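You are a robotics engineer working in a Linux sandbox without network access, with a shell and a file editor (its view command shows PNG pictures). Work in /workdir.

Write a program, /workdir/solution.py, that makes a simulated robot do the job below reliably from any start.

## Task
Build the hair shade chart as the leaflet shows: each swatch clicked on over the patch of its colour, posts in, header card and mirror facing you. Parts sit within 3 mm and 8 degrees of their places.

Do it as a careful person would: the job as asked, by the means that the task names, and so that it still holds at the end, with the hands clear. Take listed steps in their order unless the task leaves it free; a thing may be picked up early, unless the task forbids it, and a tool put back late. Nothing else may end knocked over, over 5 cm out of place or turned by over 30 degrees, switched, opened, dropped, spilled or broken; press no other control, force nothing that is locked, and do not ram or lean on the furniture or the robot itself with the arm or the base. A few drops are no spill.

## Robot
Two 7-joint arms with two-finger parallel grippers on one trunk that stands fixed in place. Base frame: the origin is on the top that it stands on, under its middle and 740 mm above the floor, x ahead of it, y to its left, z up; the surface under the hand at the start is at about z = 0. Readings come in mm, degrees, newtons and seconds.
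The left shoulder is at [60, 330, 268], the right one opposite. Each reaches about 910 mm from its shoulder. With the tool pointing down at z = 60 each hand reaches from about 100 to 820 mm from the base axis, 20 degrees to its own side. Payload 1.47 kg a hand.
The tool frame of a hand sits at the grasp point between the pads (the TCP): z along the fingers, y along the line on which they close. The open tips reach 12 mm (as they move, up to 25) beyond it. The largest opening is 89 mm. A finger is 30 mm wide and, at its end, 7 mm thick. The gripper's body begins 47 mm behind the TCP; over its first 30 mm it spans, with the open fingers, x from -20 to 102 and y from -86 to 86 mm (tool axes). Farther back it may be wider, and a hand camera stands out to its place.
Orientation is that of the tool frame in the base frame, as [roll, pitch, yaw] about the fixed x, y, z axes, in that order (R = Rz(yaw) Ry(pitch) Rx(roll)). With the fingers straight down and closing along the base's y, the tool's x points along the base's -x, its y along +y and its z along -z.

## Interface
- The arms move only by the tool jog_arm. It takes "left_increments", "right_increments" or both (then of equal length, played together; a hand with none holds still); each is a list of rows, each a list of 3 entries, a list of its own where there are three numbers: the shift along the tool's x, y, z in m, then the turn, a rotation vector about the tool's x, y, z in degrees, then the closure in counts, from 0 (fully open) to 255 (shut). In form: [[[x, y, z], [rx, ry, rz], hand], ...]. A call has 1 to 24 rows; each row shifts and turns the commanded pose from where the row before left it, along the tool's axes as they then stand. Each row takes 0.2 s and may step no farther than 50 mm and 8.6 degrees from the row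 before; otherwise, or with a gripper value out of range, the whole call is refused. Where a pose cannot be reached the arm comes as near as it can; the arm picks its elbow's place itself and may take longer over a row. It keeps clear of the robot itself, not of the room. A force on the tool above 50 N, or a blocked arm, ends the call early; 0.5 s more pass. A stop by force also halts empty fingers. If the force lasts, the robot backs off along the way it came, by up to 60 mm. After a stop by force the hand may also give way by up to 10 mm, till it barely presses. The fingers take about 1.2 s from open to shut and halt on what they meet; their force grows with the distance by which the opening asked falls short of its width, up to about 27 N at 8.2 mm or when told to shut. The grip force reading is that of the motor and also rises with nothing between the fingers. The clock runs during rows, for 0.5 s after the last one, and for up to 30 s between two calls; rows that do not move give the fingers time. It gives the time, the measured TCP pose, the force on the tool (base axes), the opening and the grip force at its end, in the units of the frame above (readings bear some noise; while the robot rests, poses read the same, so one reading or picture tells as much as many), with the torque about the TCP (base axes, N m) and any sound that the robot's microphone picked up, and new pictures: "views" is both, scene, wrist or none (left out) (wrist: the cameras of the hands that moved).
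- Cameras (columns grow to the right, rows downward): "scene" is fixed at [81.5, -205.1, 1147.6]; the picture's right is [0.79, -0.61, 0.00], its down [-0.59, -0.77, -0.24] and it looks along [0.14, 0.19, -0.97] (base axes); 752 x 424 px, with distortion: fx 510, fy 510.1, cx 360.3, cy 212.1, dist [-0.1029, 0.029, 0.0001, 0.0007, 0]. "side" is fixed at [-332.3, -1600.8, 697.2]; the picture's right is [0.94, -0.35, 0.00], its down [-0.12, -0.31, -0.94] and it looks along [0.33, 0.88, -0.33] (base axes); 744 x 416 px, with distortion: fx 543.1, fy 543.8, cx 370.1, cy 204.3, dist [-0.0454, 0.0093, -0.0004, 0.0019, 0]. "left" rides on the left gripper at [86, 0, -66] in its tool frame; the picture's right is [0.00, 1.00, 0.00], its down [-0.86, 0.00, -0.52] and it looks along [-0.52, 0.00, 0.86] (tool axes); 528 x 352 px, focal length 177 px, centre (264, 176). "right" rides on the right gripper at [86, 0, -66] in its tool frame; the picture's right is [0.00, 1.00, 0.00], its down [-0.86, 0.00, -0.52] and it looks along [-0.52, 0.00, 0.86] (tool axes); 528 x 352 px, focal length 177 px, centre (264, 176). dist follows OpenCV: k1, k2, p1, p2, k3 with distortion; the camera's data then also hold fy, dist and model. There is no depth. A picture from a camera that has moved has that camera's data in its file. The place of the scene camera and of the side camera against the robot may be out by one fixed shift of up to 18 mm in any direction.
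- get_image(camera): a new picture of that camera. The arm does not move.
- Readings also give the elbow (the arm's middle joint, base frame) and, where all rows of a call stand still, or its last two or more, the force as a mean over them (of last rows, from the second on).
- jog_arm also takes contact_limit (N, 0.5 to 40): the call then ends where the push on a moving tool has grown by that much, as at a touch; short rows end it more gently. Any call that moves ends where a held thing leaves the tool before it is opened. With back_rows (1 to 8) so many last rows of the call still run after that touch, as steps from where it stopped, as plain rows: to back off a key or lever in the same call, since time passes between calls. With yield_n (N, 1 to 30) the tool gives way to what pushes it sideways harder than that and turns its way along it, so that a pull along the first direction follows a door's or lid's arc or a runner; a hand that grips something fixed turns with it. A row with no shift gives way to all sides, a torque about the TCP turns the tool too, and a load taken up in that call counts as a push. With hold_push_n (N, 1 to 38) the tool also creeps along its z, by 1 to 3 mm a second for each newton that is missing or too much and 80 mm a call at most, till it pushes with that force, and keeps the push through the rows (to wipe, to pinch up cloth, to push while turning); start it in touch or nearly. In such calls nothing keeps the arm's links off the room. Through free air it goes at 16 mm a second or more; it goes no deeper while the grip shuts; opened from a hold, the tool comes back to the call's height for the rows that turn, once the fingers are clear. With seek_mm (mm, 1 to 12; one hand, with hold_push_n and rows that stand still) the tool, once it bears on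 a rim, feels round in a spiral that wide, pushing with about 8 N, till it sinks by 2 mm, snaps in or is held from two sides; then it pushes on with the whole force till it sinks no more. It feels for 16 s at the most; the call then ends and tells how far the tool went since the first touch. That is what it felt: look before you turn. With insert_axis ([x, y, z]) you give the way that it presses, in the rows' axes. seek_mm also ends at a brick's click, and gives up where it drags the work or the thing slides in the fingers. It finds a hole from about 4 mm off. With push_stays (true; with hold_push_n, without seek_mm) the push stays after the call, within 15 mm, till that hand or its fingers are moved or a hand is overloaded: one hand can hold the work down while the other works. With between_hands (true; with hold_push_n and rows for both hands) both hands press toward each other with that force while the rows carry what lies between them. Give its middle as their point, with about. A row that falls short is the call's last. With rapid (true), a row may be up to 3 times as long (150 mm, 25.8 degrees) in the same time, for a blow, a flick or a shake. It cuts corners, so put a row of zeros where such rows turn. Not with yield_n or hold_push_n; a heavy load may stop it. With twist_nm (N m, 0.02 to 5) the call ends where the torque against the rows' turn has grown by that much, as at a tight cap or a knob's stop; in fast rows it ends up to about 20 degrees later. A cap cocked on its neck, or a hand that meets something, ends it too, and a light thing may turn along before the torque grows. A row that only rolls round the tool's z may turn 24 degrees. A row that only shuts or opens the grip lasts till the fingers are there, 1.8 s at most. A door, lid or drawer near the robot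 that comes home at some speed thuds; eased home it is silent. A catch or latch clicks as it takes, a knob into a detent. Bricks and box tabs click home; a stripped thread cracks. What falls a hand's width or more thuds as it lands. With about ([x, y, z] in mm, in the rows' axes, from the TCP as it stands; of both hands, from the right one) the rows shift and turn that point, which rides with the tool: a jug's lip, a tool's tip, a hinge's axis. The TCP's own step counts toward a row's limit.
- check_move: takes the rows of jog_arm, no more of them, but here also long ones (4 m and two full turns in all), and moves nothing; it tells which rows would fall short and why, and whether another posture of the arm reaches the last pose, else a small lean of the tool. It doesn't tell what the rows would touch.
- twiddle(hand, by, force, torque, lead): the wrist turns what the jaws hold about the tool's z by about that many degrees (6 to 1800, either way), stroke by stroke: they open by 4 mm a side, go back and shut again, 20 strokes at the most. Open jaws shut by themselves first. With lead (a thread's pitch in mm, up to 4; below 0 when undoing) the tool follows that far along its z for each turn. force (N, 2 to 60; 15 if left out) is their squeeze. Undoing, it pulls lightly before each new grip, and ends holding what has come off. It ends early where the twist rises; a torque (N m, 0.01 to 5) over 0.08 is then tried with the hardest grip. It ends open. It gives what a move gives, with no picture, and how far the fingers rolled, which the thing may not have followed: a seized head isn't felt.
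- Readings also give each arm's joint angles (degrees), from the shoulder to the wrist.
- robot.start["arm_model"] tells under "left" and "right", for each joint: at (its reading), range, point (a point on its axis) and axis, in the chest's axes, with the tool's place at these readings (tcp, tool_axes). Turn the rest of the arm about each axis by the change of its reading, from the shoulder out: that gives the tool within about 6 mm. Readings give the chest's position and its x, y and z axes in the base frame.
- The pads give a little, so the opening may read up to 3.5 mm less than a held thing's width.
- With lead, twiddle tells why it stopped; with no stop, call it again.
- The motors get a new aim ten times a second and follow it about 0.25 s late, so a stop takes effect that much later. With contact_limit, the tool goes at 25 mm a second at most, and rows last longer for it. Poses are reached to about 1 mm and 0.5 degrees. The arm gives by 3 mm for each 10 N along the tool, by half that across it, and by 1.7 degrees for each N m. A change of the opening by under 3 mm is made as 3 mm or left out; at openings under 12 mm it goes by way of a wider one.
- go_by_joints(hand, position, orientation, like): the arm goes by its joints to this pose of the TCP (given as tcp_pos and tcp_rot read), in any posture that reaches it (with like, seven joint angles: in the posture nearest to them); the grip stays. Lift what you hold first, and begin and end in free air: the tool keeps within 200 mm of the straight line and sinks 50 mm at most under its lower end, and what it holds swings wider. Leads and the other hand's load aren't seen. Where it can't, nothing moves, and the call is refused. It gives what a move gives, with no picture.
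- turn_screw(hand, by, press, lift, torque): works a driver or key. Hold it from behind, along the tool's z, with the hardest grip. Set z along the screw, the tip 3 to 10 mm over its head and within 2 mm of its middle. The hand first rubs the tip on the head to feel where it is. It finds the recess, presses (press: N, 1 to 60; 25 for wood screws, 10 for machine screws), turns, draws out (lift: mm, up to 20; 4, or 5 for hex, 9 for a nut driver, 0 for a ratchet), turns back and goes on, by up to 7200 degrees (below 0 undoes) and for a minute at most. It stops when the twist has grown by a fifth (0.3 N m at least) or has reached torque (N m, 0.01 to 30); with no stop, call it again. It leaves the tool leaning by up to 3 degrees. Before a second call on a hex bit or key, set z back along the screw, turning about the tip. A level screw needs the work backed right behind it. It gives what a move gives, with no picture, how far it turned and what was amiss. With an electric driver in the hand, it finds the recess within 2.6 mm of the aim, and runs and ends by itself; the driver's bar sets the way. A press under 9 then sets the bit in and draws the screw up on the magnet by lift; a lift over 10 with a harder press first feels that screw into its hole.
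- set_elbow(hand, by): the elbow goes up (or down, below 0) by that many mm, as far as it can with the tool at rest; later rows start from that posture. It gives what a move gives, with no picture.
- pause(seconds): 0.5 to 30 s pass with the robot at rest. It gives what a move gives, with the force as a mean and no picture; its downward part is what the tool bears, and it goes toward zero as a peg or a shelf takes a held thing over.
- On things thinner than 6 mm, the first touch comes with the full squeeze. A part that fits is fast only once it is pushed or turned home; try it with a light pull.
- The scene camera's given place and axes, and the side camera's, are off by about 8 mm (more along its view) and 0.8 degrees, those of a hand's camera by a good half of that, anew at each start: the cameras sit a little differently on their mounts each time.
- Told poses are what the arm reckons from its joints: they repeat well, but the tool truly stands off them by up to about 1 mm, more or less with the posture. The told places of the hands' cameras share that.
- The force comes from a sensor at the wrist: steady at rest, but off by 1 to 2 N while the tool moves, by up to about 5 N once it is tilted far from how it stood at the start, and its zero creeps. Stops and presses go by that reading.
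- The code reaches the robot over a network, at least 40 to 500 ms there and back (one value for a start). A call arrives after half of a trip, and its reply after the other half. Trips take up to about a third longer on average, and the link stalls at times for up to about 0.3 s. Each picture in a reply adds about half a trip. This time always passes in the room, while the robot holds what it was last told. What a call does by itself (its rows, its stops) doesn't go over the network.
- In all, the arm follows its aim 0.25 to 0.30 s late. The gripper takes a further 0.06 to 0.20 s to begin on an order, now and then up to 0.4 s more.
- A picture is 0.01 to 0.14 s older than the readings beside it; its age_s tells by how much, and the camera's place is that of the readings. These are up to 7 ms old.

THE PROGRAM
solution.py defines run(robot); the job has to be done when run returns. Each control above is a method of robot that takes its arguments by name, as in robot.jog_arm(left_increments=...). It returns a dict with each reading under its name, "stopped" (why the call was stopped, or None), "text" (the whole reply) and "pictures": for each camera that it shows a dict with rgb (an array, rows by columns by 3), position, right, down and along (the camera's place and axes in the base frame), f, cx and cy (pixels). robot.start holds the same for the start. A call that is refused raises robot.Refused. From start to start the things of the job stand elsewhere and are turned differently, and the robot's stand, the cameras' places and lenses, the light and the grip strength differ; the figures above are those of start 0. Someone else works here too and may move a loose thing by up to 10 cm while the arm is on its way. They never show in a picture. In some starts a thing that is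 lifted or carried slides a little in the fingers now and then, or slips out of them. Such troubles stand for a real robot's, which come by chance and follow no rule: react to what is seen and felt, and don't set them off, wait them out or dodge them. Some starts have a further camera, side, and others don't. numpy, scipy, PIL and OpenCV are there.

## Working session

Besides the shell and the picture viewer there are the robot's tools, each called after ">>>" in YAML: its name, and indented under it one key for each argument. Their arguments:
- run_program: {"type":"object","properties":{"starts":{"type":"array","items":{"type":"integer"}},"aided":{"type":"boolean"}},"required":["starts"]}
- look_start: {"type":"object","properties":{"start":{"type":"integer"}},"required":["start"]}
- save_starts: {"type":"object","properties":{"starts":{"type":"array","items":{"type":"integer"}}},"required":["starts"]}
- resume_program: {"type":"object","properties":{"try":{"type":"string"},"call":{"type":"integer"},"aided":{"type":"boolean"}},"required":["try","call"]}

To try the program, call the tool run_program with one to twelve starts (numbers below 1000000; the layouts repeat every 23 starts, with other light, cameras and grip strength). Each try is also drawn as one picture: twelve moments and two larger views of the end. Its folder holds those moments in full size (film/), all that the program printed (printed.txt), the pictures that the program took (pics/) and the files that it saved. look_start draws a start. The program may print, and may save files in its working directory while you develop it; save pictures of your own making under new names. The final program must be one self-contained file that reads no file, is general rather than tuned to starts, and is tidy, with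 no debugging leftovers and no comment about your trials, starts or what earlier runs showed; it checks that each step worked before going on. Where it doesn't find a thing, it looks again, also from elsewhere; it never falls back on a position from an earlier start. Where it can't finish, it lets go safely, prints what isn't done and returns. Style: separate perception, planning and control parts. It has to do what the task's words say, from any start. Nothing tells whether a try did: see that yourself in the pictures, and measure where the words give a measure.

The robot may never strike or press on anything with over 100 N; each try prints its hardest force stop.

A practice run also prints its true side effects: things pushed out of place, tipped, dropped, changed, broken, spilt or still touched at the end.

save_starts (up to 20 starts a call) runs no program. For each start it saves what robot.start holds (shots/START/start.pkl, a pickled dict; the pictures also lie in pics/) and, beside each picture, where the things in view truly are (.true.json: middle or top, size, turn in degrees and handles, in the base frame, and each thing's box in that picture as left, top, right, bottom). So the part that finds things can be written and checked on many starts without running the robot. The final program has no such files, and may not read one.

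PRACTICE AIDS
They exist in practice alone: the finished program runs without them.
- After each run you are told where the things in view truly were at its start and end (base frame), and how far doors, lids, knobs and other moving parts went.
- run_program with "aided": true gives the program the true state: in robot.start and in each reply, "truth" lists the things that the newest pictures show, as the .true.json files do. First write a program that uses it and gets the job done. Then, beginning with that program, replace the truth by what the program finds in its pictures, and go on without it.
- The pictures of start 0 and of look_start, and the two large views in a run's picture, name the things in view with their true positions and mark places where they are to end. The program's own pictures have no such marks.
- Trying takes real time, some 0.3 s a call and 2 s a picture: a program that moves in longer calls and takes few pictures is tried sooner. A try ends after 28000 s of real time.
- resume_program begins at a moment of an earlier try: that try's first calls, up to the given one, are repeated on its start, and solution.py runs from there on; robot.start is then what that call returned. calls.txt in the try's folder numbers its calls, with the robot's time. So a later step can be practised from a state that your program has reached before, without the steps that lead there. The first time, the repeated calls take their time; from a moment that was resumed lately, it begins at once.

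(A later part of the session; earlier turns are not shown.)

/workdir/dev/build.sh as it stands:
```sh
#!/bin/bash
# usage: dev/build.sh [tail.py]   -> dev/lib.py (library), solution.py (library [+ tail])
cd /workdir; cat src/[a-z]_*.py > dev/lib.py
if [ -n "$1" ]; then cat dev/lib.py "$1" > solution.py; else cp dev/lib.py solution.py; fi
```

```bash
cd /workdir && cat src/b_shapes.py src/d_world.py src/d_xfind.py
```

```text
# =============================================================================
# Shapes
# =============================================================================

BOARD_TOP = 18.0
SOCKET_FLOOR = 6.0
PEG_HEIGHT = 8.0
PEGS = [(x, y) for y in (38, -54) for x in (-100, -46, 8, 62)]  # back row first, left to right
PATCHES = [(x, y - 30) for x, y in PEGS]
POST_SOCKETS = [(-112, 100), (112, 100)]
MIRROR_SOCKET = (113.3, -27)
POST_HEIGHT = 104.0
GROOVE_FLOOR = 35.5
CARD_SEAT = shift(0, POST_SOCKETS[0][1], SOCKET_FLOOR + GROOVE_FLOOR)  # on the board
CARD_SLOT = shift(z=4)  # in the rack
DISC = shift(0, 9.7, 67) @ turn(x=-28)  # the mirror's disc in the mirror's frame


def mark(centre, width, depth, level):
    """A rectangle drawn on a level face."""
    return Piece(block(width, depth, (level - 1, level + 0.05)) + [*centre, 0], 'top')


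def hair():
    sections = ((-13, 8, 4), (-30, 11.5, 6), (-43, 10, 5), (-58, 5.5, 3))
    return Piece([(x * wide, y, 8 + z * high) for y, wide, high in sections for x, z in circle(1, 8)], None)


def disc():
    return Piece(carry(DISC, [(x, y, z) for y in (-3, 3) for x, z in circle(29, 36)]))


SWATCH = Solid(Piece(block(26, 26, (0, 18)), 'creases'), mark((0, 0), 21.6, 21.6, 18),
               Piece(block(26, (-62, -13), (0, 3)), 'top'), hair(),
               Piece(block(26, (-62, -13), (0, 1)), 'bottom'), Piece(block(8.4, 14.4, (-0.05, 1)), 'bottom'))
FOOT = Piece(block(29.6, 29.6, (0, 12)), 'creases')
POST = Solid(FOOT, Piece(block(20, (-8, -3), (10, POST_HEIGHT))),
             Piece(block(20, (3, 8), (10, POST_HEIGHT))), Piece(block(6, 7, (10, POST_HEIGHT)), None))
MIRROR = Solid(FOOT, Piece(block(14, 9, (10, 45))), disc())
CARD = Solid(Piece(block(216, 5, (0, 85)), 'creases'), spacing=4)
RACK = Solid(Piece(block(232, 28, (0, 16))), Piece(block(276, 24, (0, 2))), spacing=4)
LEAFLET = Solid(Piece([(x, y, z) for x in (-210, 210) for y, z in ((0, 5.5), (150, 265), (3, 0), (153, 262))]),
                Piece([(x, y, z) for x in (-210, 210) for y, z in ((10, 0), (150, 250), (193, 0))], None), spacing=8)
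SLAB, EARS = Piece(block(276, 250, (0, BOARD_TOP)), 'top'), Piece(block(320, 24, (0, 3)), None)
BOARD = Solid(SLAB, EARS, *[mark(patch, 42, 22, BOARD_TOP) for patch in PATCHES],
              *[mark(socket, 33, 33, BOARD_TOP) for socket in POST_SOCKETS + [MIRROR_SOCKET]],
              *[Piece(block(8, 14, (BOARD_TOP, BOARD_TOP + PEG_HEIGHT)) + [*peg, 0], None) for peg in PEGS],
              spacing=4)
PART_COUNTS = {SWATCH: len(PEGS), POST: len(POST_SOCKETS), MIRROR: 1}

# The right arm stretched upright, from its foot: link, two ends and radius of each capsule.
ARM_CAPSULES = (
    (0, (0, 0, 0), (0, 0, 0), 64), (0, (-70, 0, 20), (-70, 0, 20), 25), (0, (0, 0, 50), (0, 0, 210), 50),
    (1, (0, -5, 268), (0, -5, 268), 52),
    (2, (0, 72, 268), (0, 60, 340), 50), (2, (0, 35, 380), (0, 0, 430), 50),
    (3, (15, 0, 470), (52, 30, 561), 52),
    (4, (52, -15, 561), (52, -60, 561), 55), (4, (0, -55, 630), (-25, 0, 700), 46),
    (5, (-25, 0, 750), (-25, -50, 850), 42), (5, (-25, -50, 903), (-25, -50, 903), 42),
    (6, (-25, 10, 903), (-105, 0, 900), 45), (6, (-101, 0, 945), (-101, 0, 980), 42))
# Spheres (x, y, z, radius) about an arm's foot that the robot keeps its hands away from.
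ARM_BASE = [(13, 0, z, 64) for z in (0, 35, 52, 69, 86)] + [(10, 0, z, 55) for z in (110, 140, 170, 200)]
# The camera mast between the arms: foot, bracket, pole and head.
MAST_CAPSULES = (((0, 0, 15), (0, 0, 15), 48), ((-110, 0, 85), (25, 0, 80), 33),
                 ((-20, 0, 120), (-165, 0, 700), 30), ((-140, 0, 760), (-150, 0, 880), 80))


def beads(start, end, radius):
    """Spheres (x, y, z, radius) that fill a capsule."""
    count = int(np.ceil(np.linalg.norm(np.subtract(end, start)) / max(radius, 6))) + 1
    return np.c_[np.linspace(start, end, count), np.full(count, radius)]


def finger_tip(opening):
    """How far the fingers reach beyond the TCP."""
    return np.interp(opening, (0, 16, 26, 37, 54, 72, 89), (24.5, 25.5, 25.4, 24.7, 22.5, 18.4, 12.7))


def hand_spheres(opening):
    """Spheres (x, y, z, radius) that fill the hand, in the tool frame."""
    tip, half, knuckle = finger_tip(opening), opening / 2, 52 + 0.26 * opening
    side = [beads((-15, y, tip - 1), (15, y, tip - 1), 1) for y in (half + 1, half + 6)]
    side += [beads((x, half + 3.5, tip - 6), (x, half + 3.5, tip - 14), 3.5) for x in (-12.5, 0, 12.5)]
    side += [beads((x, half + 5.5, tip - 22), (x, half + 5.5, tip - 44), 5.5) for x in (-10.5, 10.5)]
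    side += [beads((0, half + 14, tip - 46), (0, knuckle, tip - 77), 12),
             beads((0, knuckle - 6, tip - 90), (0, 40, -100), 12),
             np.array([(0, 30, -69, 24), (0, 22, -105, 32)])]
    side = np.concatenate(side)
    middle = [(0, 0, -69, 24), (0, 0, -140, 44), (-42, 0, -99, 26), (93, 0, -78, 26), (72, 0, -100, 16), (50, 0, -118, 16)]
    return np.concatenate([side, side * [1, -1, 1, 1], middle])


def hand_pieces(opening):
    """Corners of the convex pieces of the hand that its own camera sees, in the tool frame."""
    tip, half, knuckle = finger_tip(opening), opening / 2, 52 + 0.26 * opening
    side = [block(32, (half, half + 7), (tip - 17, tip)), block(32, (half, half + 12), (tip - 50, tip - 17)),
            np.r_[block(28, (half + 2, half + 24), (tip - 50, tip - 38)), block(28, (14, knuckle + 14), (-70, -58))]]
    return side + [corners * [1, -1, 1] for corners in side] + [block(50, 112, (-80, -45))]


@dataclass(eq=False)
class Thing:
    name: str
    solid: Solid
    pose: np.ndarray
    colour: np.ndarray = None
    seen: np.ndarray = None  # the pose in which a search last found it
    fitted: bool = False  # whether it sits in its place on the board
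    clicked: bool = False  # whether it was heard to snap on

    @property
    def corners(self):
        return carry(self.pose, self.solid.corners)

    @property
    def fallen(self):
        """Whether it does anything but stand upright on the table."""
        return self.pose[2, 2] < 0.9999 or abs(self.pose[2, 3]) > 1

    def gap(self, points):
        return self.solid.gap(carry(inverse(self.pose), points))

    def hides(self, eye, points):
        """Which points lie behind the thing."""
        return self.solid.entry(carry(inverse(self.pose), eye), (points - eye) @ self.pose[:3, :3]) < 0.95


class World:
    """What is known of the table and of the things on it."""

    TALLEST = 290.0  # nothing on the table reaches higher

    def __init__(self):
        self.things, self.board, self.leaflet, self.rack = [], None, None, None
        self.floor = self.TALLEST  # the arms keep above this until the things are found
        self.outline = np.zeros((0, 2))
        self.table_sides = self.walls = None

    def besides(self, *things):
        return [thing for thing in self.things if thing not in things]

    @property
    def large(self):
        return [thing for thing in self.things if thing.solid.high[2] > 40 and thing.solid.radius > 70]

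    def hides(self, eye, points):
        """Which points lie behind a large thing."""
        return np.any([thing.hides(eye, points) for thing in self.large] + [np.zeros(len(points))], 0)

    def before(self, part, pictures):
        """The things, other than the board, that hide some of a part."""
        return [thing for thing in self.besides(part, self.board)
                if any(thing.hides(picture.eye, part.corners).any() for picture in pictures)]

    def occupied(self, points):
        """Which points lie inside the table or inside a thing."""
        return np.min([points[:, 2], *[thing.gap(points) for thing in self.things]], 0) < -1.5

    def missed_in(self, pictures):
        """The loose parts in whose places a picture shows bare table."""
        def gone(part, picture):
            inner = grow(picture.silhouette(part.solid, part.pose), -1) & ~picture.hidden
            return inner.sum() > 60 and picture.foreign[inner].mean() < 0.3

        return [part for part in self.things
                if part.solid in PART_COUNTS and not part.fitted and any(gone(part, picture) for picture in pictures)]

    def widen(self, picture):
        """Add the bare table that a picture shows.  Walls may stand anywhere beyond it, except behind the robot."""
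        points = np.r_[self.outline, picture.table_points(), block((-30, 150), 700, (0,))[:, :2]]
        self.outline = cv2.approxPolyDP(cv2.convexHull(points.astype(np.float32)), 4, True)[:, 0].astype(float)
        self.table_sides = ConvexHull(self.outline).equations
        self.walls = ConvexHull(np.r_[self.outline, [(-450, -560), (-450, 560)]]).equations

    def inside(self, places):
        """How far places lie inside the table's edge."""
        return -(places[..., :2] @ self.table_sides[:, :2].T + self.table_sides[:, 2]).max(-1)

    def room(self, places, level, part):
        """The free distance around places, to the table's edge and to all but a part that rises above a level."""
        points = np.c_[places[:, :2], np.full(len(places), level + 6)]
        return np.min([self.inside(points)] + [piece.gap(carry(inverse(thing.pose), points))
                                               for thing in self.besides(part) for piece in thing.solid.pieces
                                               if carry(thing.pose, piece.corners)[:, 2].max() > level + 2], 0)

    def gap(self, points, ignore=(), table=True):
        """The free distance around points; far things are left out."""
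        gaps = -(points[:, :2] @ self.walls[:, :2].T + self.walls[:, 2]).max(1)
        if table:
            gaps = np.minimum(gaps, points[:, 2] - self.floor)
        low = np.flatnonzero(points[:, 2] < self.TALLEST + 90)
        for thing in self.things:
            if thing not in ignore:
                local = carry(inverse(thing.pose), points[low])
                near = ((local > thing.solid.low - 90) & (local < thing.solid.high + 90)).all(1)
                if near.any():
                    gaps[low[near]] = np.minimum(gaps[low[near]], thing.solid.gap(local[near]))
        return gaps


# ---- finding the things ------------------------------------------------------

# For each kind of part: its name, the heights at which it is sought, and the turns that leave its outline much the same.
KINDS = {SWATCH: ('swatch', (8,), (0, 180)), POST: ('post', (30, 60, 90), (0, 45, 90, 135)),
         MIRROR: ('mirror', (6, 55, 70, 85), (0, 180))}
# How a part may come to lie, each time with its length along y.
LYING = {SWATCH: (np.eye(4), turn(y=90), turn(y=-90), turn(x=13) @ turn(y=180)),
         POST: (turn(x=94), turn(x=93) @ turn(z=90)),
         MIRROR: (turn(x=-83), turn(z=180) @ turn(x=118))}
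# Patches of spots that have a part's colour; those of a swatch are its label and its hair.
PAINTED = {SWATCH: (grid(np.linspace(-9, 9, 7), (-9, -6, 6, 9), [18]), grid((-4, 0, 4), np.linspace(-44, -22, 6), [12])),
           POST: (grid([0], (-4, 4), range(10, 100, 10)),),
           MIRROR: (grid((-3, 3), [0], range(6, 40, 6)),)}
# What shows of a part that is in its place, and the share of those edges that has to be met.
SEATED = {SWATCH: (SWATCH, 0.45), POST: (Solid(*POST.pieces[1:]), 0.47), MIRROR: (Solid(*MIRROR.pieces[1:]), 0.45),
          CARD: (CARD, 0.77)}
PATCH_SPOTS = grid((-18, -15, 15, 18), np.linspace(-8, 8, 5), [BOARD_TOP])
SCRIPT_SPOTS = grid(range(-58, 59, 2), [-2.5], range(51, 68, 2))  # where the card has its red script
MARGIN_SPOTS = grid([*range(-97, -76, 2), *range(77, 98, 2)], [-2.5], range(51, 68, 2))


def best_turn(solid, pose, pictures, turns, *settings, **options):
    """Refine a pose from several turns about the solid's middle; gives the best pose and its share of edges met."""
    middle = shift(*carry(pose, solid.middle))
    return max((refine(solid, middle @ turn(z=yaw) @ inverse(middle) @ pose, pictures, *settings, **options) for yaw in turns),
               key=lambda fit: fit[1])


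def calibrate(board, pictures):
    """The mounting error of one hand's camera, the board's pose as it sees it, and the share of edges met."""
    numbers, met = fit_edges(BOARD, pictures, lambda numbers, picture:
                             inverse(picture.told @ twist(numbers[:6])) @ board @ flat(*numbers[6:]),
                             (4, 4, 4, 0.5, 0.5, 0.5, 8, 8, 3), (8, 6, *ROUGH))
    return twist(numbers[:6]), board @ flat(*numbers[6:]), met


def find_board(world, pictures):
    """The board's rough pose; None if it does not show."""
    pose = Area(world, pictures, [], 8).search(BOARD, [10], range(0, 180, 5), 1)[0][1]
    own = max(([picture for picture in pictures if picture.side == side] for side in ('left', 'right')), key=len)
    poses = [refine(BOARD, pose @ turn(z=yaw), pictures, reaches=(8, 6, 4, 3))[0] for yaw in (0, 180)]
    _, pose, met = max((calibrate(pose, own) for pose in poses), key=lambda fit: fit[2])
    return pose if met > 0.7 else None


def find_large(world, pictures, solid):
    """The pose of the leaflet or of the rack; None if it does not show."""
    heights = (20, 100) if solid is LEAFLET else (8,)
    pose = Area(world, pictures, world.things, 6).search(solid, heights, range(0, 360, 5), 1)[0][1]
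    pose, met = best_turn(solid, pose, pictures, (0, 180), (20, 20, 0, 0, 0, 8), (10, 8, 6, *ROUGH), others=world.things)
    return pose if met > 0.5 else None


def print_evidence(card, pictures):
    """Above zero if the face of the card that is at the front in a pose shows print, below if it is blank.

    The script is darker and redder than the margins beside it.
    """
    contrasts = []
    for picture in pictures:
        patches = [picture.project(carry(card, spots)) for spots in (SCRIPT_SPOTS, MARGIN_SPOTS)]
        facing = unit(carry(inverse(card), picture.eye) - CARD.middle)[1] < -0.25
        if facing and all(picture.shows(pixels).mean() > 0.45 for pixels in patches):
            script, margins = (picture.sample(picture.look, pixels[picture.shows(pixels)][None])[0] for pixels in patches)
            contrasts.append((script.mean(0) - np.median(margins, 0)) @ (-1, 2, 0))
    return np.median(contrasts) - 0.16 if contrasts else 0.0


def face_up(card, pictures):
    """The card's pose or its twin, turned about the upright, whichever has the print in front; None if neither face shows."""
    evidence = print_evidence(card, pictures) - print_evidence(card @ turn(z=180), pictures)
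    return card @ turn(z=180 * (evidence < 0)) if abs(evidence) > 0.05 else None


def find_racked_card(world, pictures):
    """The pose of the card if it stands or leans in its rack; else None."""
    slot = world.rack.pose @ CARD_SLOT
    pose, met = max((refine(CARD, slot @ shift(y=aside) @ turn(x=lean), pictures, (4, 2, 0, 4, 0, 1), frame=slot)
                     for aside, lean in grid((-2, 2), (-6, -3, 0, 3, 6))), key=itemgetter(1))
    return face_up(pose, pictures) if met > 0.5 else None


def find_dropped_card(world, pictures):
    """The pose of the card if it stands in the posts' grooves, tipped or not, or leans on the posts; else None."""
    seat, chance = world.board.pose @ CARD_SEAT, np.random.default_rng(0)
    floor = world.board.pose @ shift(*CARD_SEAT[:2, 3], BOARD_TOP)
    guesses = [seat] + [floor @ resting(CARD, turn(y=tip)) for tip in (-23, -15, -7, 7, 15, 23)]
    guesses += [floor @ shift(y=side * 13) @ resting(CARD, turn(x=side * lean)) for side, lean in grid((-1, 1), (0, 12, 25))]

    def fitted(guess):
        return refine(CARD, guess, pictures, (8, 5, 8, 6, 6, 4), (8, 6, *ROUGH[1:]), seat @ shift(*CARD.middle))

    fits = [fitted(guess @ shift(along)) for guess in guesses for along in (-10, 0, 10)]
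    for _ in range(20):
        fits.append(fitted(max(fits, key=itemgetter(1))[0] @ twist(chance.normal(0, (5, 3, 5, 3, 3, 1)))))
    pose, met = max(fits, key=itemgetter(1))
    posts = [thing for thing in world.things if thing.solid is POST]
    if refine(CARD, seat, pictures, (2, 2, 2, 1, 1, 2), ROUGH[1:], seat, posts)[1] > max(met - 0.15, 0.6):
        pose = seat
    return pose if met > 0.55 and print_evidence(pose, pictures) > 0 else None


def find_parts(world, pictures):
    """The loose parts that stand upright on the table."""
    area, candidates, found = Area(world, pictures, world.things, 3), [], []
    for solid, count in PART_COUNTS.items():
        name, heights, turns = KINDS[solid]
        for score, pose in area.search(solid, heights, range(0, 45 if solid is POST else 360, 15), count + 3):
            pose, met = best_turn(solid, pose, pictures, turns, (6, 6, 0, 0, 0, 15), ROUGH[2:], others=world.things)
            candidates.append((score + 2 * met, Thing(name, solid, pose)))
    for merit, part in sorted(candidates, key=itemgetter(0), reverse=True):
        free = all((other.gap(carry(part.pose, part.solid.body)) < 1).mean() < 0.05 for other in found + world.things)
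        if merit > 1.75 and free and sum(other.solid is part.solid for other in found) < PART_COUNTS[part.solid]:
            found.append(part)
    return found


def find_clutter(world, pictures):
    """Boxes, a little taller than a post, around whatever else stands on the table."""
    area = Area(world, pictures, world.things, 4)
    mean, least = area.layer(10)
    count, labels = cv2.connectedComponents(grow(grow((mean > 0.6) & (least > 0.4), -3), 3).astype(np.uint8))
    outlines = [cv2.convexHull(area.places[labels == label].astype(np.float32))[:, 0] for label in range(1, count)]
    return [Thing('clutter', Solid(Piece([(x, y, z) for x, y in outline for z in (0, POST_HEIGHT + 2)], None)), np.eye(4))
            for outline in outlines]


def colour_at(points, pictures):
    """The usual look of a patch of points, against that of the table."""
    looks = []
    for picture in sorted(pictures, key=lambda picture: np.linalg.norm(picture.eye - points[0])):
        pixels = picture.project(points)
        if picture.shows(pixels).all():
            looks.append(np.median(picture.sample(picture.look, pixels[None])[0], 0) - picture.table)
    return np.median(looks[:7], 0) if looks else np.zeros(3)


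def colour_of(solid, pose, pictures):
    return np.mean([colour_at(carry(pose, spots), pictures) for spots in PAINTED[solid]], 0)


def pair_colours(first, second):
    """For each of the first colours, the number of its match among the second."""
    first, second = [(colours - np.mean(colours, 0)) / np.std(colours, 0) * [0.6, 1, 1] for colours in (first, second)]
    return linear_sum_assignment(cdist(first, second, 'sqeuclidean'))[1]


def resting(solid, tilt):
    """The pose of a tilted solid that touches the table, with its middle over the origin."""
    return shift(*-carry(tilt, solid.middle)[:2], -carry(tilt, solid.corners)[:, 2].min()) @ tilt


def guess_poses(solid, area, tinted):
    """Poses in which a part may stand or lie, on the table, on the board or on other parts."""
    _, heights, turns = KINDS[solid]
    lying, poses = [resting(solid, tilt) for tilt in LYING[solid]], []
    for where, level in ((area, 0), (area, BOARD_TOP), (tinted, BOARD_TOP), (tinted, BOARD_TOP + 14)):
        for _, pose in where.search(solid, [level + 11], range(0, 360, 10), 3, shift(z=level) @ lying[0]):
            poses += [pose @ inverse(lying[0]) @ turn(z=yaw) @ rest for rest in lying for yaw in (0, 180)]
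        for _, pose in where.search(solid, np.add(heights, level), range(0, 360, 15), 1, shift(z=level)):
            poses += [pose @ turn(z=yaw) for yaw in turns]
    return poses


def find_stray(world, pictures, part, around):
    """The likeliest pose of a part that was moved or has fallen, and the share of its edges met."""
    solid, chance = part.solid, np.random.default_rng(len(pictures))
    area, tinted = Area(world, pictures, world.things, 3, around), Area(world, pictures, [], 3, around, part.colour)
    middle = shift(*solid.middle)

    def judged(guess):
        pose, met = refine(solid, guess, pictures, (6, 6, 5, 8, 8, 12), ROUGH[1:], others=world.large)
        points = carry(pose, solid.body)
        filled = area.at(points[None])[0].mean()
        paint = tinted.at(carry(pose, np.concatenate(PAINTED[solid]))[None])[0].mean()
        paint = paint if pose[2, 2] > -0.8 else 0.3 - paint  # upside down, the colour is hidden
        return 2 * met + filled + 0.5 * paint - 3 * world.occupied(points).mean(), pose, met

    def improved(fit, tries):
        for _ in range(tries):
            nudge = middle @ twist(chance.normal(0, (4, 4, 4, 12, 12, 12))) @ inverse(middle)
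            fit = max(fit, judged(fit[1] @ nudge), key=itemgetter(0))
        return fit

    fits = [judged(guess) for guess in [part.pose, part.seen, *guess_poses(solid, area, tinted)] if guess is not None]
    for kept, tries in ((10, 4), (5, 8), (2, 20)):
        fits = [improved(fit, tries) for fit in sorted(fits, key=itemgetter(0))[-kept:]]
    _, pose, met = max(fits, key=itemgetter(0))
    if pose[2, 2] > 0.996 and abs(pose[2, 3]) < 3:
        pose = refine(solid, flat(*pose[:2, 3], heading(pose)), pictures, reaches=FINE, others=world.large)[0]
    return pose, met


def sameness(thing, before, now):
    """How well the fine detail on a thing agrees in two pictures of a fixed camera; 1 if too little of it shows."""
    region = before.silhouette(thing.solid, thing.pose) & ~grow(before.hidden | now.hidden, 12)
    details = [(picture.look - cv2.GaussianBlur(picture.look, (0, 0), 3))[region, 0].clip(-0.1, 0.1) for picture in (before, now)]
    return np.corrcoef(details)[0, 1] if region.sum() > 1000 else 1.0


def register(world, picture, *held):
    """Correct the place of a picture's camera by the board in it; gives the correction."""
    board = world.board.pose
    seen, _ = refine(BOARD, board, [picture], (1.5, 1.5, 0.3, 0.1, 0.1, 0.3), ROUGH[2:], board, [*world.besides(world.board), *held])
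    correction = board @ inverse(seen)
    picture.pose = correction @ picture.pose
    return correction


def fit_in_hand(solid, pose, tool, pictures):
    """The pose of a held part and the share of edges met.  Only two cameras can tell how it has slid."""
    pads = tool @ shift(z=15)
    if len(pictures) == 1:
        return refine(solid, pose, pictures, (1, 0.5, 0.1, 0.1, 0.1, 0.5), ROUGH[2:], pads)
    spread = (4, 1, 4, 5, 5, 4) if solid is MIRROR else (4, 0.5, 4, 0.5, 5, 1)  # a round rim can roll between the pads
    return refine(solid, pose, pictures, spread, ROUGH, pads, restarts=25)


def sits(world, part, pictures):
    """Whether registered pictures show a part where it was put.  One alone cannot tell its height."""
    (showing, needed), spread = SEATED[part.solid], (2, 2, 2 if len(pictures) > 1 else 0.2, 1, 1, 2)
    pose, met = refine(showing, part.pose, pictures, spread, ROUGH[1:], part.pose, world.before(part, pictures))
    reversed_card = part.solid is CARD and print_evidence(pose, pictures) < print_evidence(pose @ turn(z=180), pictures)
    return met > needed and alike(pose, part.pose, 5, 8) and not reversed_card
```

```bash
cd /workdir && dev/build.sh dev/tail_log.py && cat dev/tail_log.py | head -80 && cat dev/story.sh dev/ends.py | head -70
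```

```text
# ---------------------------------------------------------------- development log (not part of the final program)
import pickle, re, time, traceback
np.set_printoptions(suppress=True, precision=1, linewidth=220)
_LOG = open('log.txt', 'w'); _PICS = []; _N = [0]
def _note(*a): print(*a, file=_LOG, flush=True)
def _p(T): return f'{T[:3, 3]} h{heading(T):.1f} t{np.degrees(np.arccos(min(1, abs(T[2, 2])))):.1f}'
def _wrap(owner, name, after=None, before=None):
    f = getattr(owner, name) if not isinstance(owner, dict) else owner[name]
    def g(*a, **k):
        if before: before(*a, **k)
        r = f(*a, **k)
        if after: after(r, *a, **k)
        return r
    if isinstance(owner, dict): owner[name] = g
    else: setattr(owner, name, g)
def _call(r, rig, name, **k):
    _N[0] += 1
    s = k.get('hand') or ('left' if 'left_increments' in k else 'right')
    extra = {a: v for a, v in r.items() if not re.match('truth|left joints|right joints|left_|right_|chest|clock|pictures|text|stopped|head', a)}
    opt = {a: v for a, v in k.items() if a in ('contact_limit', 'hold_push_n', 'seek_mm')}
    _note(f"  #{_N[0]} {r['clock']:.0f}s {name[:2]} {s[0]}", np.array(r[s + '_tcp_pos']), 'F', np.array(r[s + '_force']), 'T', np.array(r[s + '_wrist_torque']).round(2).tolist(), 'w', r[s + '_gripper_width'], opt or '',
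          (np.array(r[s + '_joint angles']) - k['like']).round() if 'like' in k and np.abs(np.array(r[s + '_joint angles']) - k['like']).max() > 8 else '', re.sub(r'stopped in (row \d+) \(\w+ hand\)', r'\1', r['stopped'] or '')[:70], str(extra).replace('tool went since the first touch', '')[:150] if extra else '')
_wrap(Rig, 'call', _call)
_rc = Rig.call
def _rc2(rig, name, **k):
    try: return _rc(rig, name, **k)
    except rig.robot.Refused as e:
        arm = [a for a in rig.hands if a.side == k.get('hand')]
        _note('REFUSED', e, np.array(k.get('position')), *[(a.posture, np.array(k['like']), rig.planner.clearance(a, np.linspace(a.posture, k['like'], 7), a.opening)) for a in arm]); raise
Rig.call = _rc2
def _pic(r, hand):
    _N[0] += 1; _note(f'  #{_N[0]} picture {len(_PICS) - 1} {hand.side}', r.eye)
_wrap(Hand, 'picture', _pic)
_wrap(Rig, 'overview', lambda r, rig: (_N.__setitem__(0, _N[0] + 1), _note(f'  #{_N[0]} picture {len(_PICS) - 1} scene')))
_wrap(Picture, '__init__', None, lambda self, *a: _PICS.append(a))
_wrap(Trouble, '__init__', None, lambda self, *a: _note('TROUBLE', *a))
_G = globals()
_wrap(_G, 'sameness', lambda r, *a: _note('   sameness', round(r, 2)))
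_wrap(_G, 'find_large', lambda r, *a: _note('LARGE', r is not None and _p(r)))
_wrap(_G, 'calibrate', lambda r, *a: _note('calib', untwist(r[0]).round(2).tolist(), _p(r[1]), round(r[2], 2)))
_wrap(_G, 'register', lambda r, w, *a: _note('   board offset', untwist(inverse(w.board.pose) @ r @ w.board.pose)))
_wrap(_G, 'fit_in_hand', lambda r, solid, pose, tool, pics: (_DEPTH.__setitem__(0, 0), _note('   in hand', len(pics), untwist(inverse(tool @ shift(z=15)) @ r[0] @ inverse(pose) @ tool @ shift(z=15)), round(r[1], 2), _true(solid, r[0]))), lambda *a: _DEPTH.__setitem__(0, 1))
_TRUTH = []
def _true(solid, pose):
    c = carry(pose, {SWATCH: (0, -24.5, 9), POST: (0, 0, 52), MIRROR: (0, 5.5, 47), CARD: (0, 0, 42.5)}[solid])
    key = {SWATCH: 'swatch', POST: 'post', MIRROR: 'mirror', CARD: 'card'}[solid]
    near = sorted([t for t in _TRUTH if key in t['name']], key=lambda t: np.linalg.norm(c - t['centre']))[:1]
    return ''.join(f"TRUE-EST {np.array(t['centre']) - c} {(t['yaw'] - heading(pose) + 90) % 180 - 90:.1f}" for t in near)
_wrap(_G, 'find_parts', lambda r, *a: _note('parts', [(t.name, _p(t.pose)) for t in r]))
_wrap(_G, 'find_clutter', lambda r, *a: _note('clutter', [(t.solid.low[:2], t.solid.high[:2]) for t in r]))
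_DEPTH = [0]
def _ref(r, solid, pose, pictures, *a, **k):
    if len(pictures) <= 3 and solid is not BOARD and not _DEPTH[0]: _note('     fit', untwist(inverse(pose) @ r[0]), round(r[1], 2))
_wrap(_G, 'refine', _ref)
_wrap(_G, 'find_parts', lambda *a: _DEPTH.__setitem__(0, 0), lambda *a: _DEPTH.__setitem__(0, 1))
_wrap(_G, 'find_stray', lambda r, w, pics, part, around: (_DEPTH.__setitem__(0, 0), _note('STRAY', part.name, _p(r[0]), r[0][2, :3].round(2).tolist(), round(r[1], 2), _true(part.solid, r[0]))), lambda *a: _DEPTH.__setitem__(0, 1))
for _n in ('find_racked_card', 'find_dropped_card'): _wrap(_G, _n, lambda r, *a: (_DEPTH.__setitem__(0, 0), _note('CARD', r is not None and _p(r))), lambda *a: _DEPTH.__setitem__(0, 1))
_WORLDS = []
def _plan(r, e, goals):
    if r is None or e.part.fallen:
        names = {SWATCH: 'SWATCH', POST: 'POST', MIRROR: 'MIRROR', CARD: 'CARD', BOARD: 'BOARD', RACK: 'RACK', LEAFLET: 'LEAFLET'}
        pack = lambda t: (t.name, names.get(t.solid) or t.solid.corners, t.pose, t.colour, t.fitted)
        _WORLDS.append(dict(lost=pack(e.part), things=[pack(t) for t in e.world.besides(e.part)], outline=e.world.outline, goals=goals, planned=r is not None))
        pickle.dump(_WORLDS, open('worlds.pkl', 'wb'))
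    _note('PLAN', e.part.name, _p(e.part.pose), *(['NONE'] if r is None else [r.arm.side, 'grip', r.grip.width, 'lean', *[int(np.degrees(np.arccos(-(p @ r.grip.tool)[2, 2].clip(-1, 1)))) for p in (e.part.pose, r.goal)], 'DRAG' if not r.grip.width else 'SKEW' if np.trace(r.grip.skew) < 3.999 else '' if r.grip in GRIPS[e.part.solid] else 'TAIL', f'cost {r.cost:.1f} = g{r.grip.cost:.1f} p{r.pick.cost:.1f} q{r.place.cost:.1f} ->', _p(r.goal)]))
_wrap(Errand, 'plan', _plan)
_wrap(Lookout, 'search', None, lambda self, lost: _note('SEARCH', [t.name for t in lost]))
_wrap(_G, 'sits', lambda r, w, part, pics: _note('SITS' if len(pics) == 1 else 'INSPECT', part.name, r))
_run = run
def run(robot):
    gi = robot.get_image
    def get_image(**k):
        r = gi(**k); t = r.get('truth') or []
        _TRUTH[:] = t['things'] if isinstance(t, dict) else t
        return r
    robot.get_image = get_image
    t = time.process_time()
    try:
#!/bin/bash
# the unusual events of a run
for d in "$@"; do echo "== $d"; grep -n "PLAN\|STRAY\|DEV\|TROUBLE\|SEARCH\|REFUSED\|stopped\|CARD\|SITS.*False\|INSPECT.*False\|limit at\|Error" $d/log.txt | grep -v "SEARCH \[\]\|slipped out" | sed 's/swatch for patch/sw/; s/ F \[.*\] w / w /; s/cost \([0-9.]*\) = [^>]*->/c\1 ->/' | cut -c1-${W:-150} | awk '/PLAN/ && !/DRAG|NONE|TAIL/ && / 0\. *\] h[-0-9.]* t0.0 (left|right).* (18\.|6\.) *\] h/ {next} {print}'; done
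from tlib import *
import lib, re, os
def world_of(d):
    """the finished chart of a logged run, from its log"""
    L=open(d+'/log.txt').read()
    m=re.search(r'PLAN header card.*-> \[([^\]]*)\] h([-\d.]+)',L)
    if not m: return None
    x,y,z=map(float,m[1].split()); b=flat(x,y,float(m[2]))@shift(0,-100)
    w=World(); w.board=Thing('board',BOARD,b); w.things=[w.board]; w.floor=0
    purple=None
    w.things+=[Thing(f'sw{i}',SWATCH,b@shift(*p,BOARD_TOP),fitted=True) for i,p in enumerate(PEGS)]
    w.things+=[Thing('post',POST,b@shift(*p,SOCKET_FLOOR),fitted=True) for p in POST_SOCKETS]
    w.things+=[Thing('card',CARD,b@CARD_SEAT,fitted=True),Thing('mirror',MIRROR,b@shift(*MIRROR_SOCKET,SOCKET_FLOOR),fitted=True)]
    return w,L
def inspections(pattern):
    for d in sorted(glob.glob(f'/workdir/runs/{pattern}')):
        if not os.path.exists(d+'/pictures.pkl') or not os.path.exists(d+'/log.txt'): continue
        r=world_of(d)
        if not r: continue
        w,L=r; A=None; pics=[]; last=''; k=0
        for line in L.split('\n'):
            m=re.search(r'picture (\d+) (left|right)',line)
            if m: pics.append(int(m[1]))
            if line.startswith('INSPECT swatch for patch 1'):
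                A=A or pickle.load(open(d+'/pictures.pkl','rb'))
                yield dict(id=d.split('/')[-1]+f'.{k}',world=w,args=[A[i] for i in pics[-3:]],all=A,log=L,n=pics[-3:]); k+=1
def pics_of(w,args):
    P=[Picture(*a) for a in args]
    for p in P: register(w,p)
    return P
```

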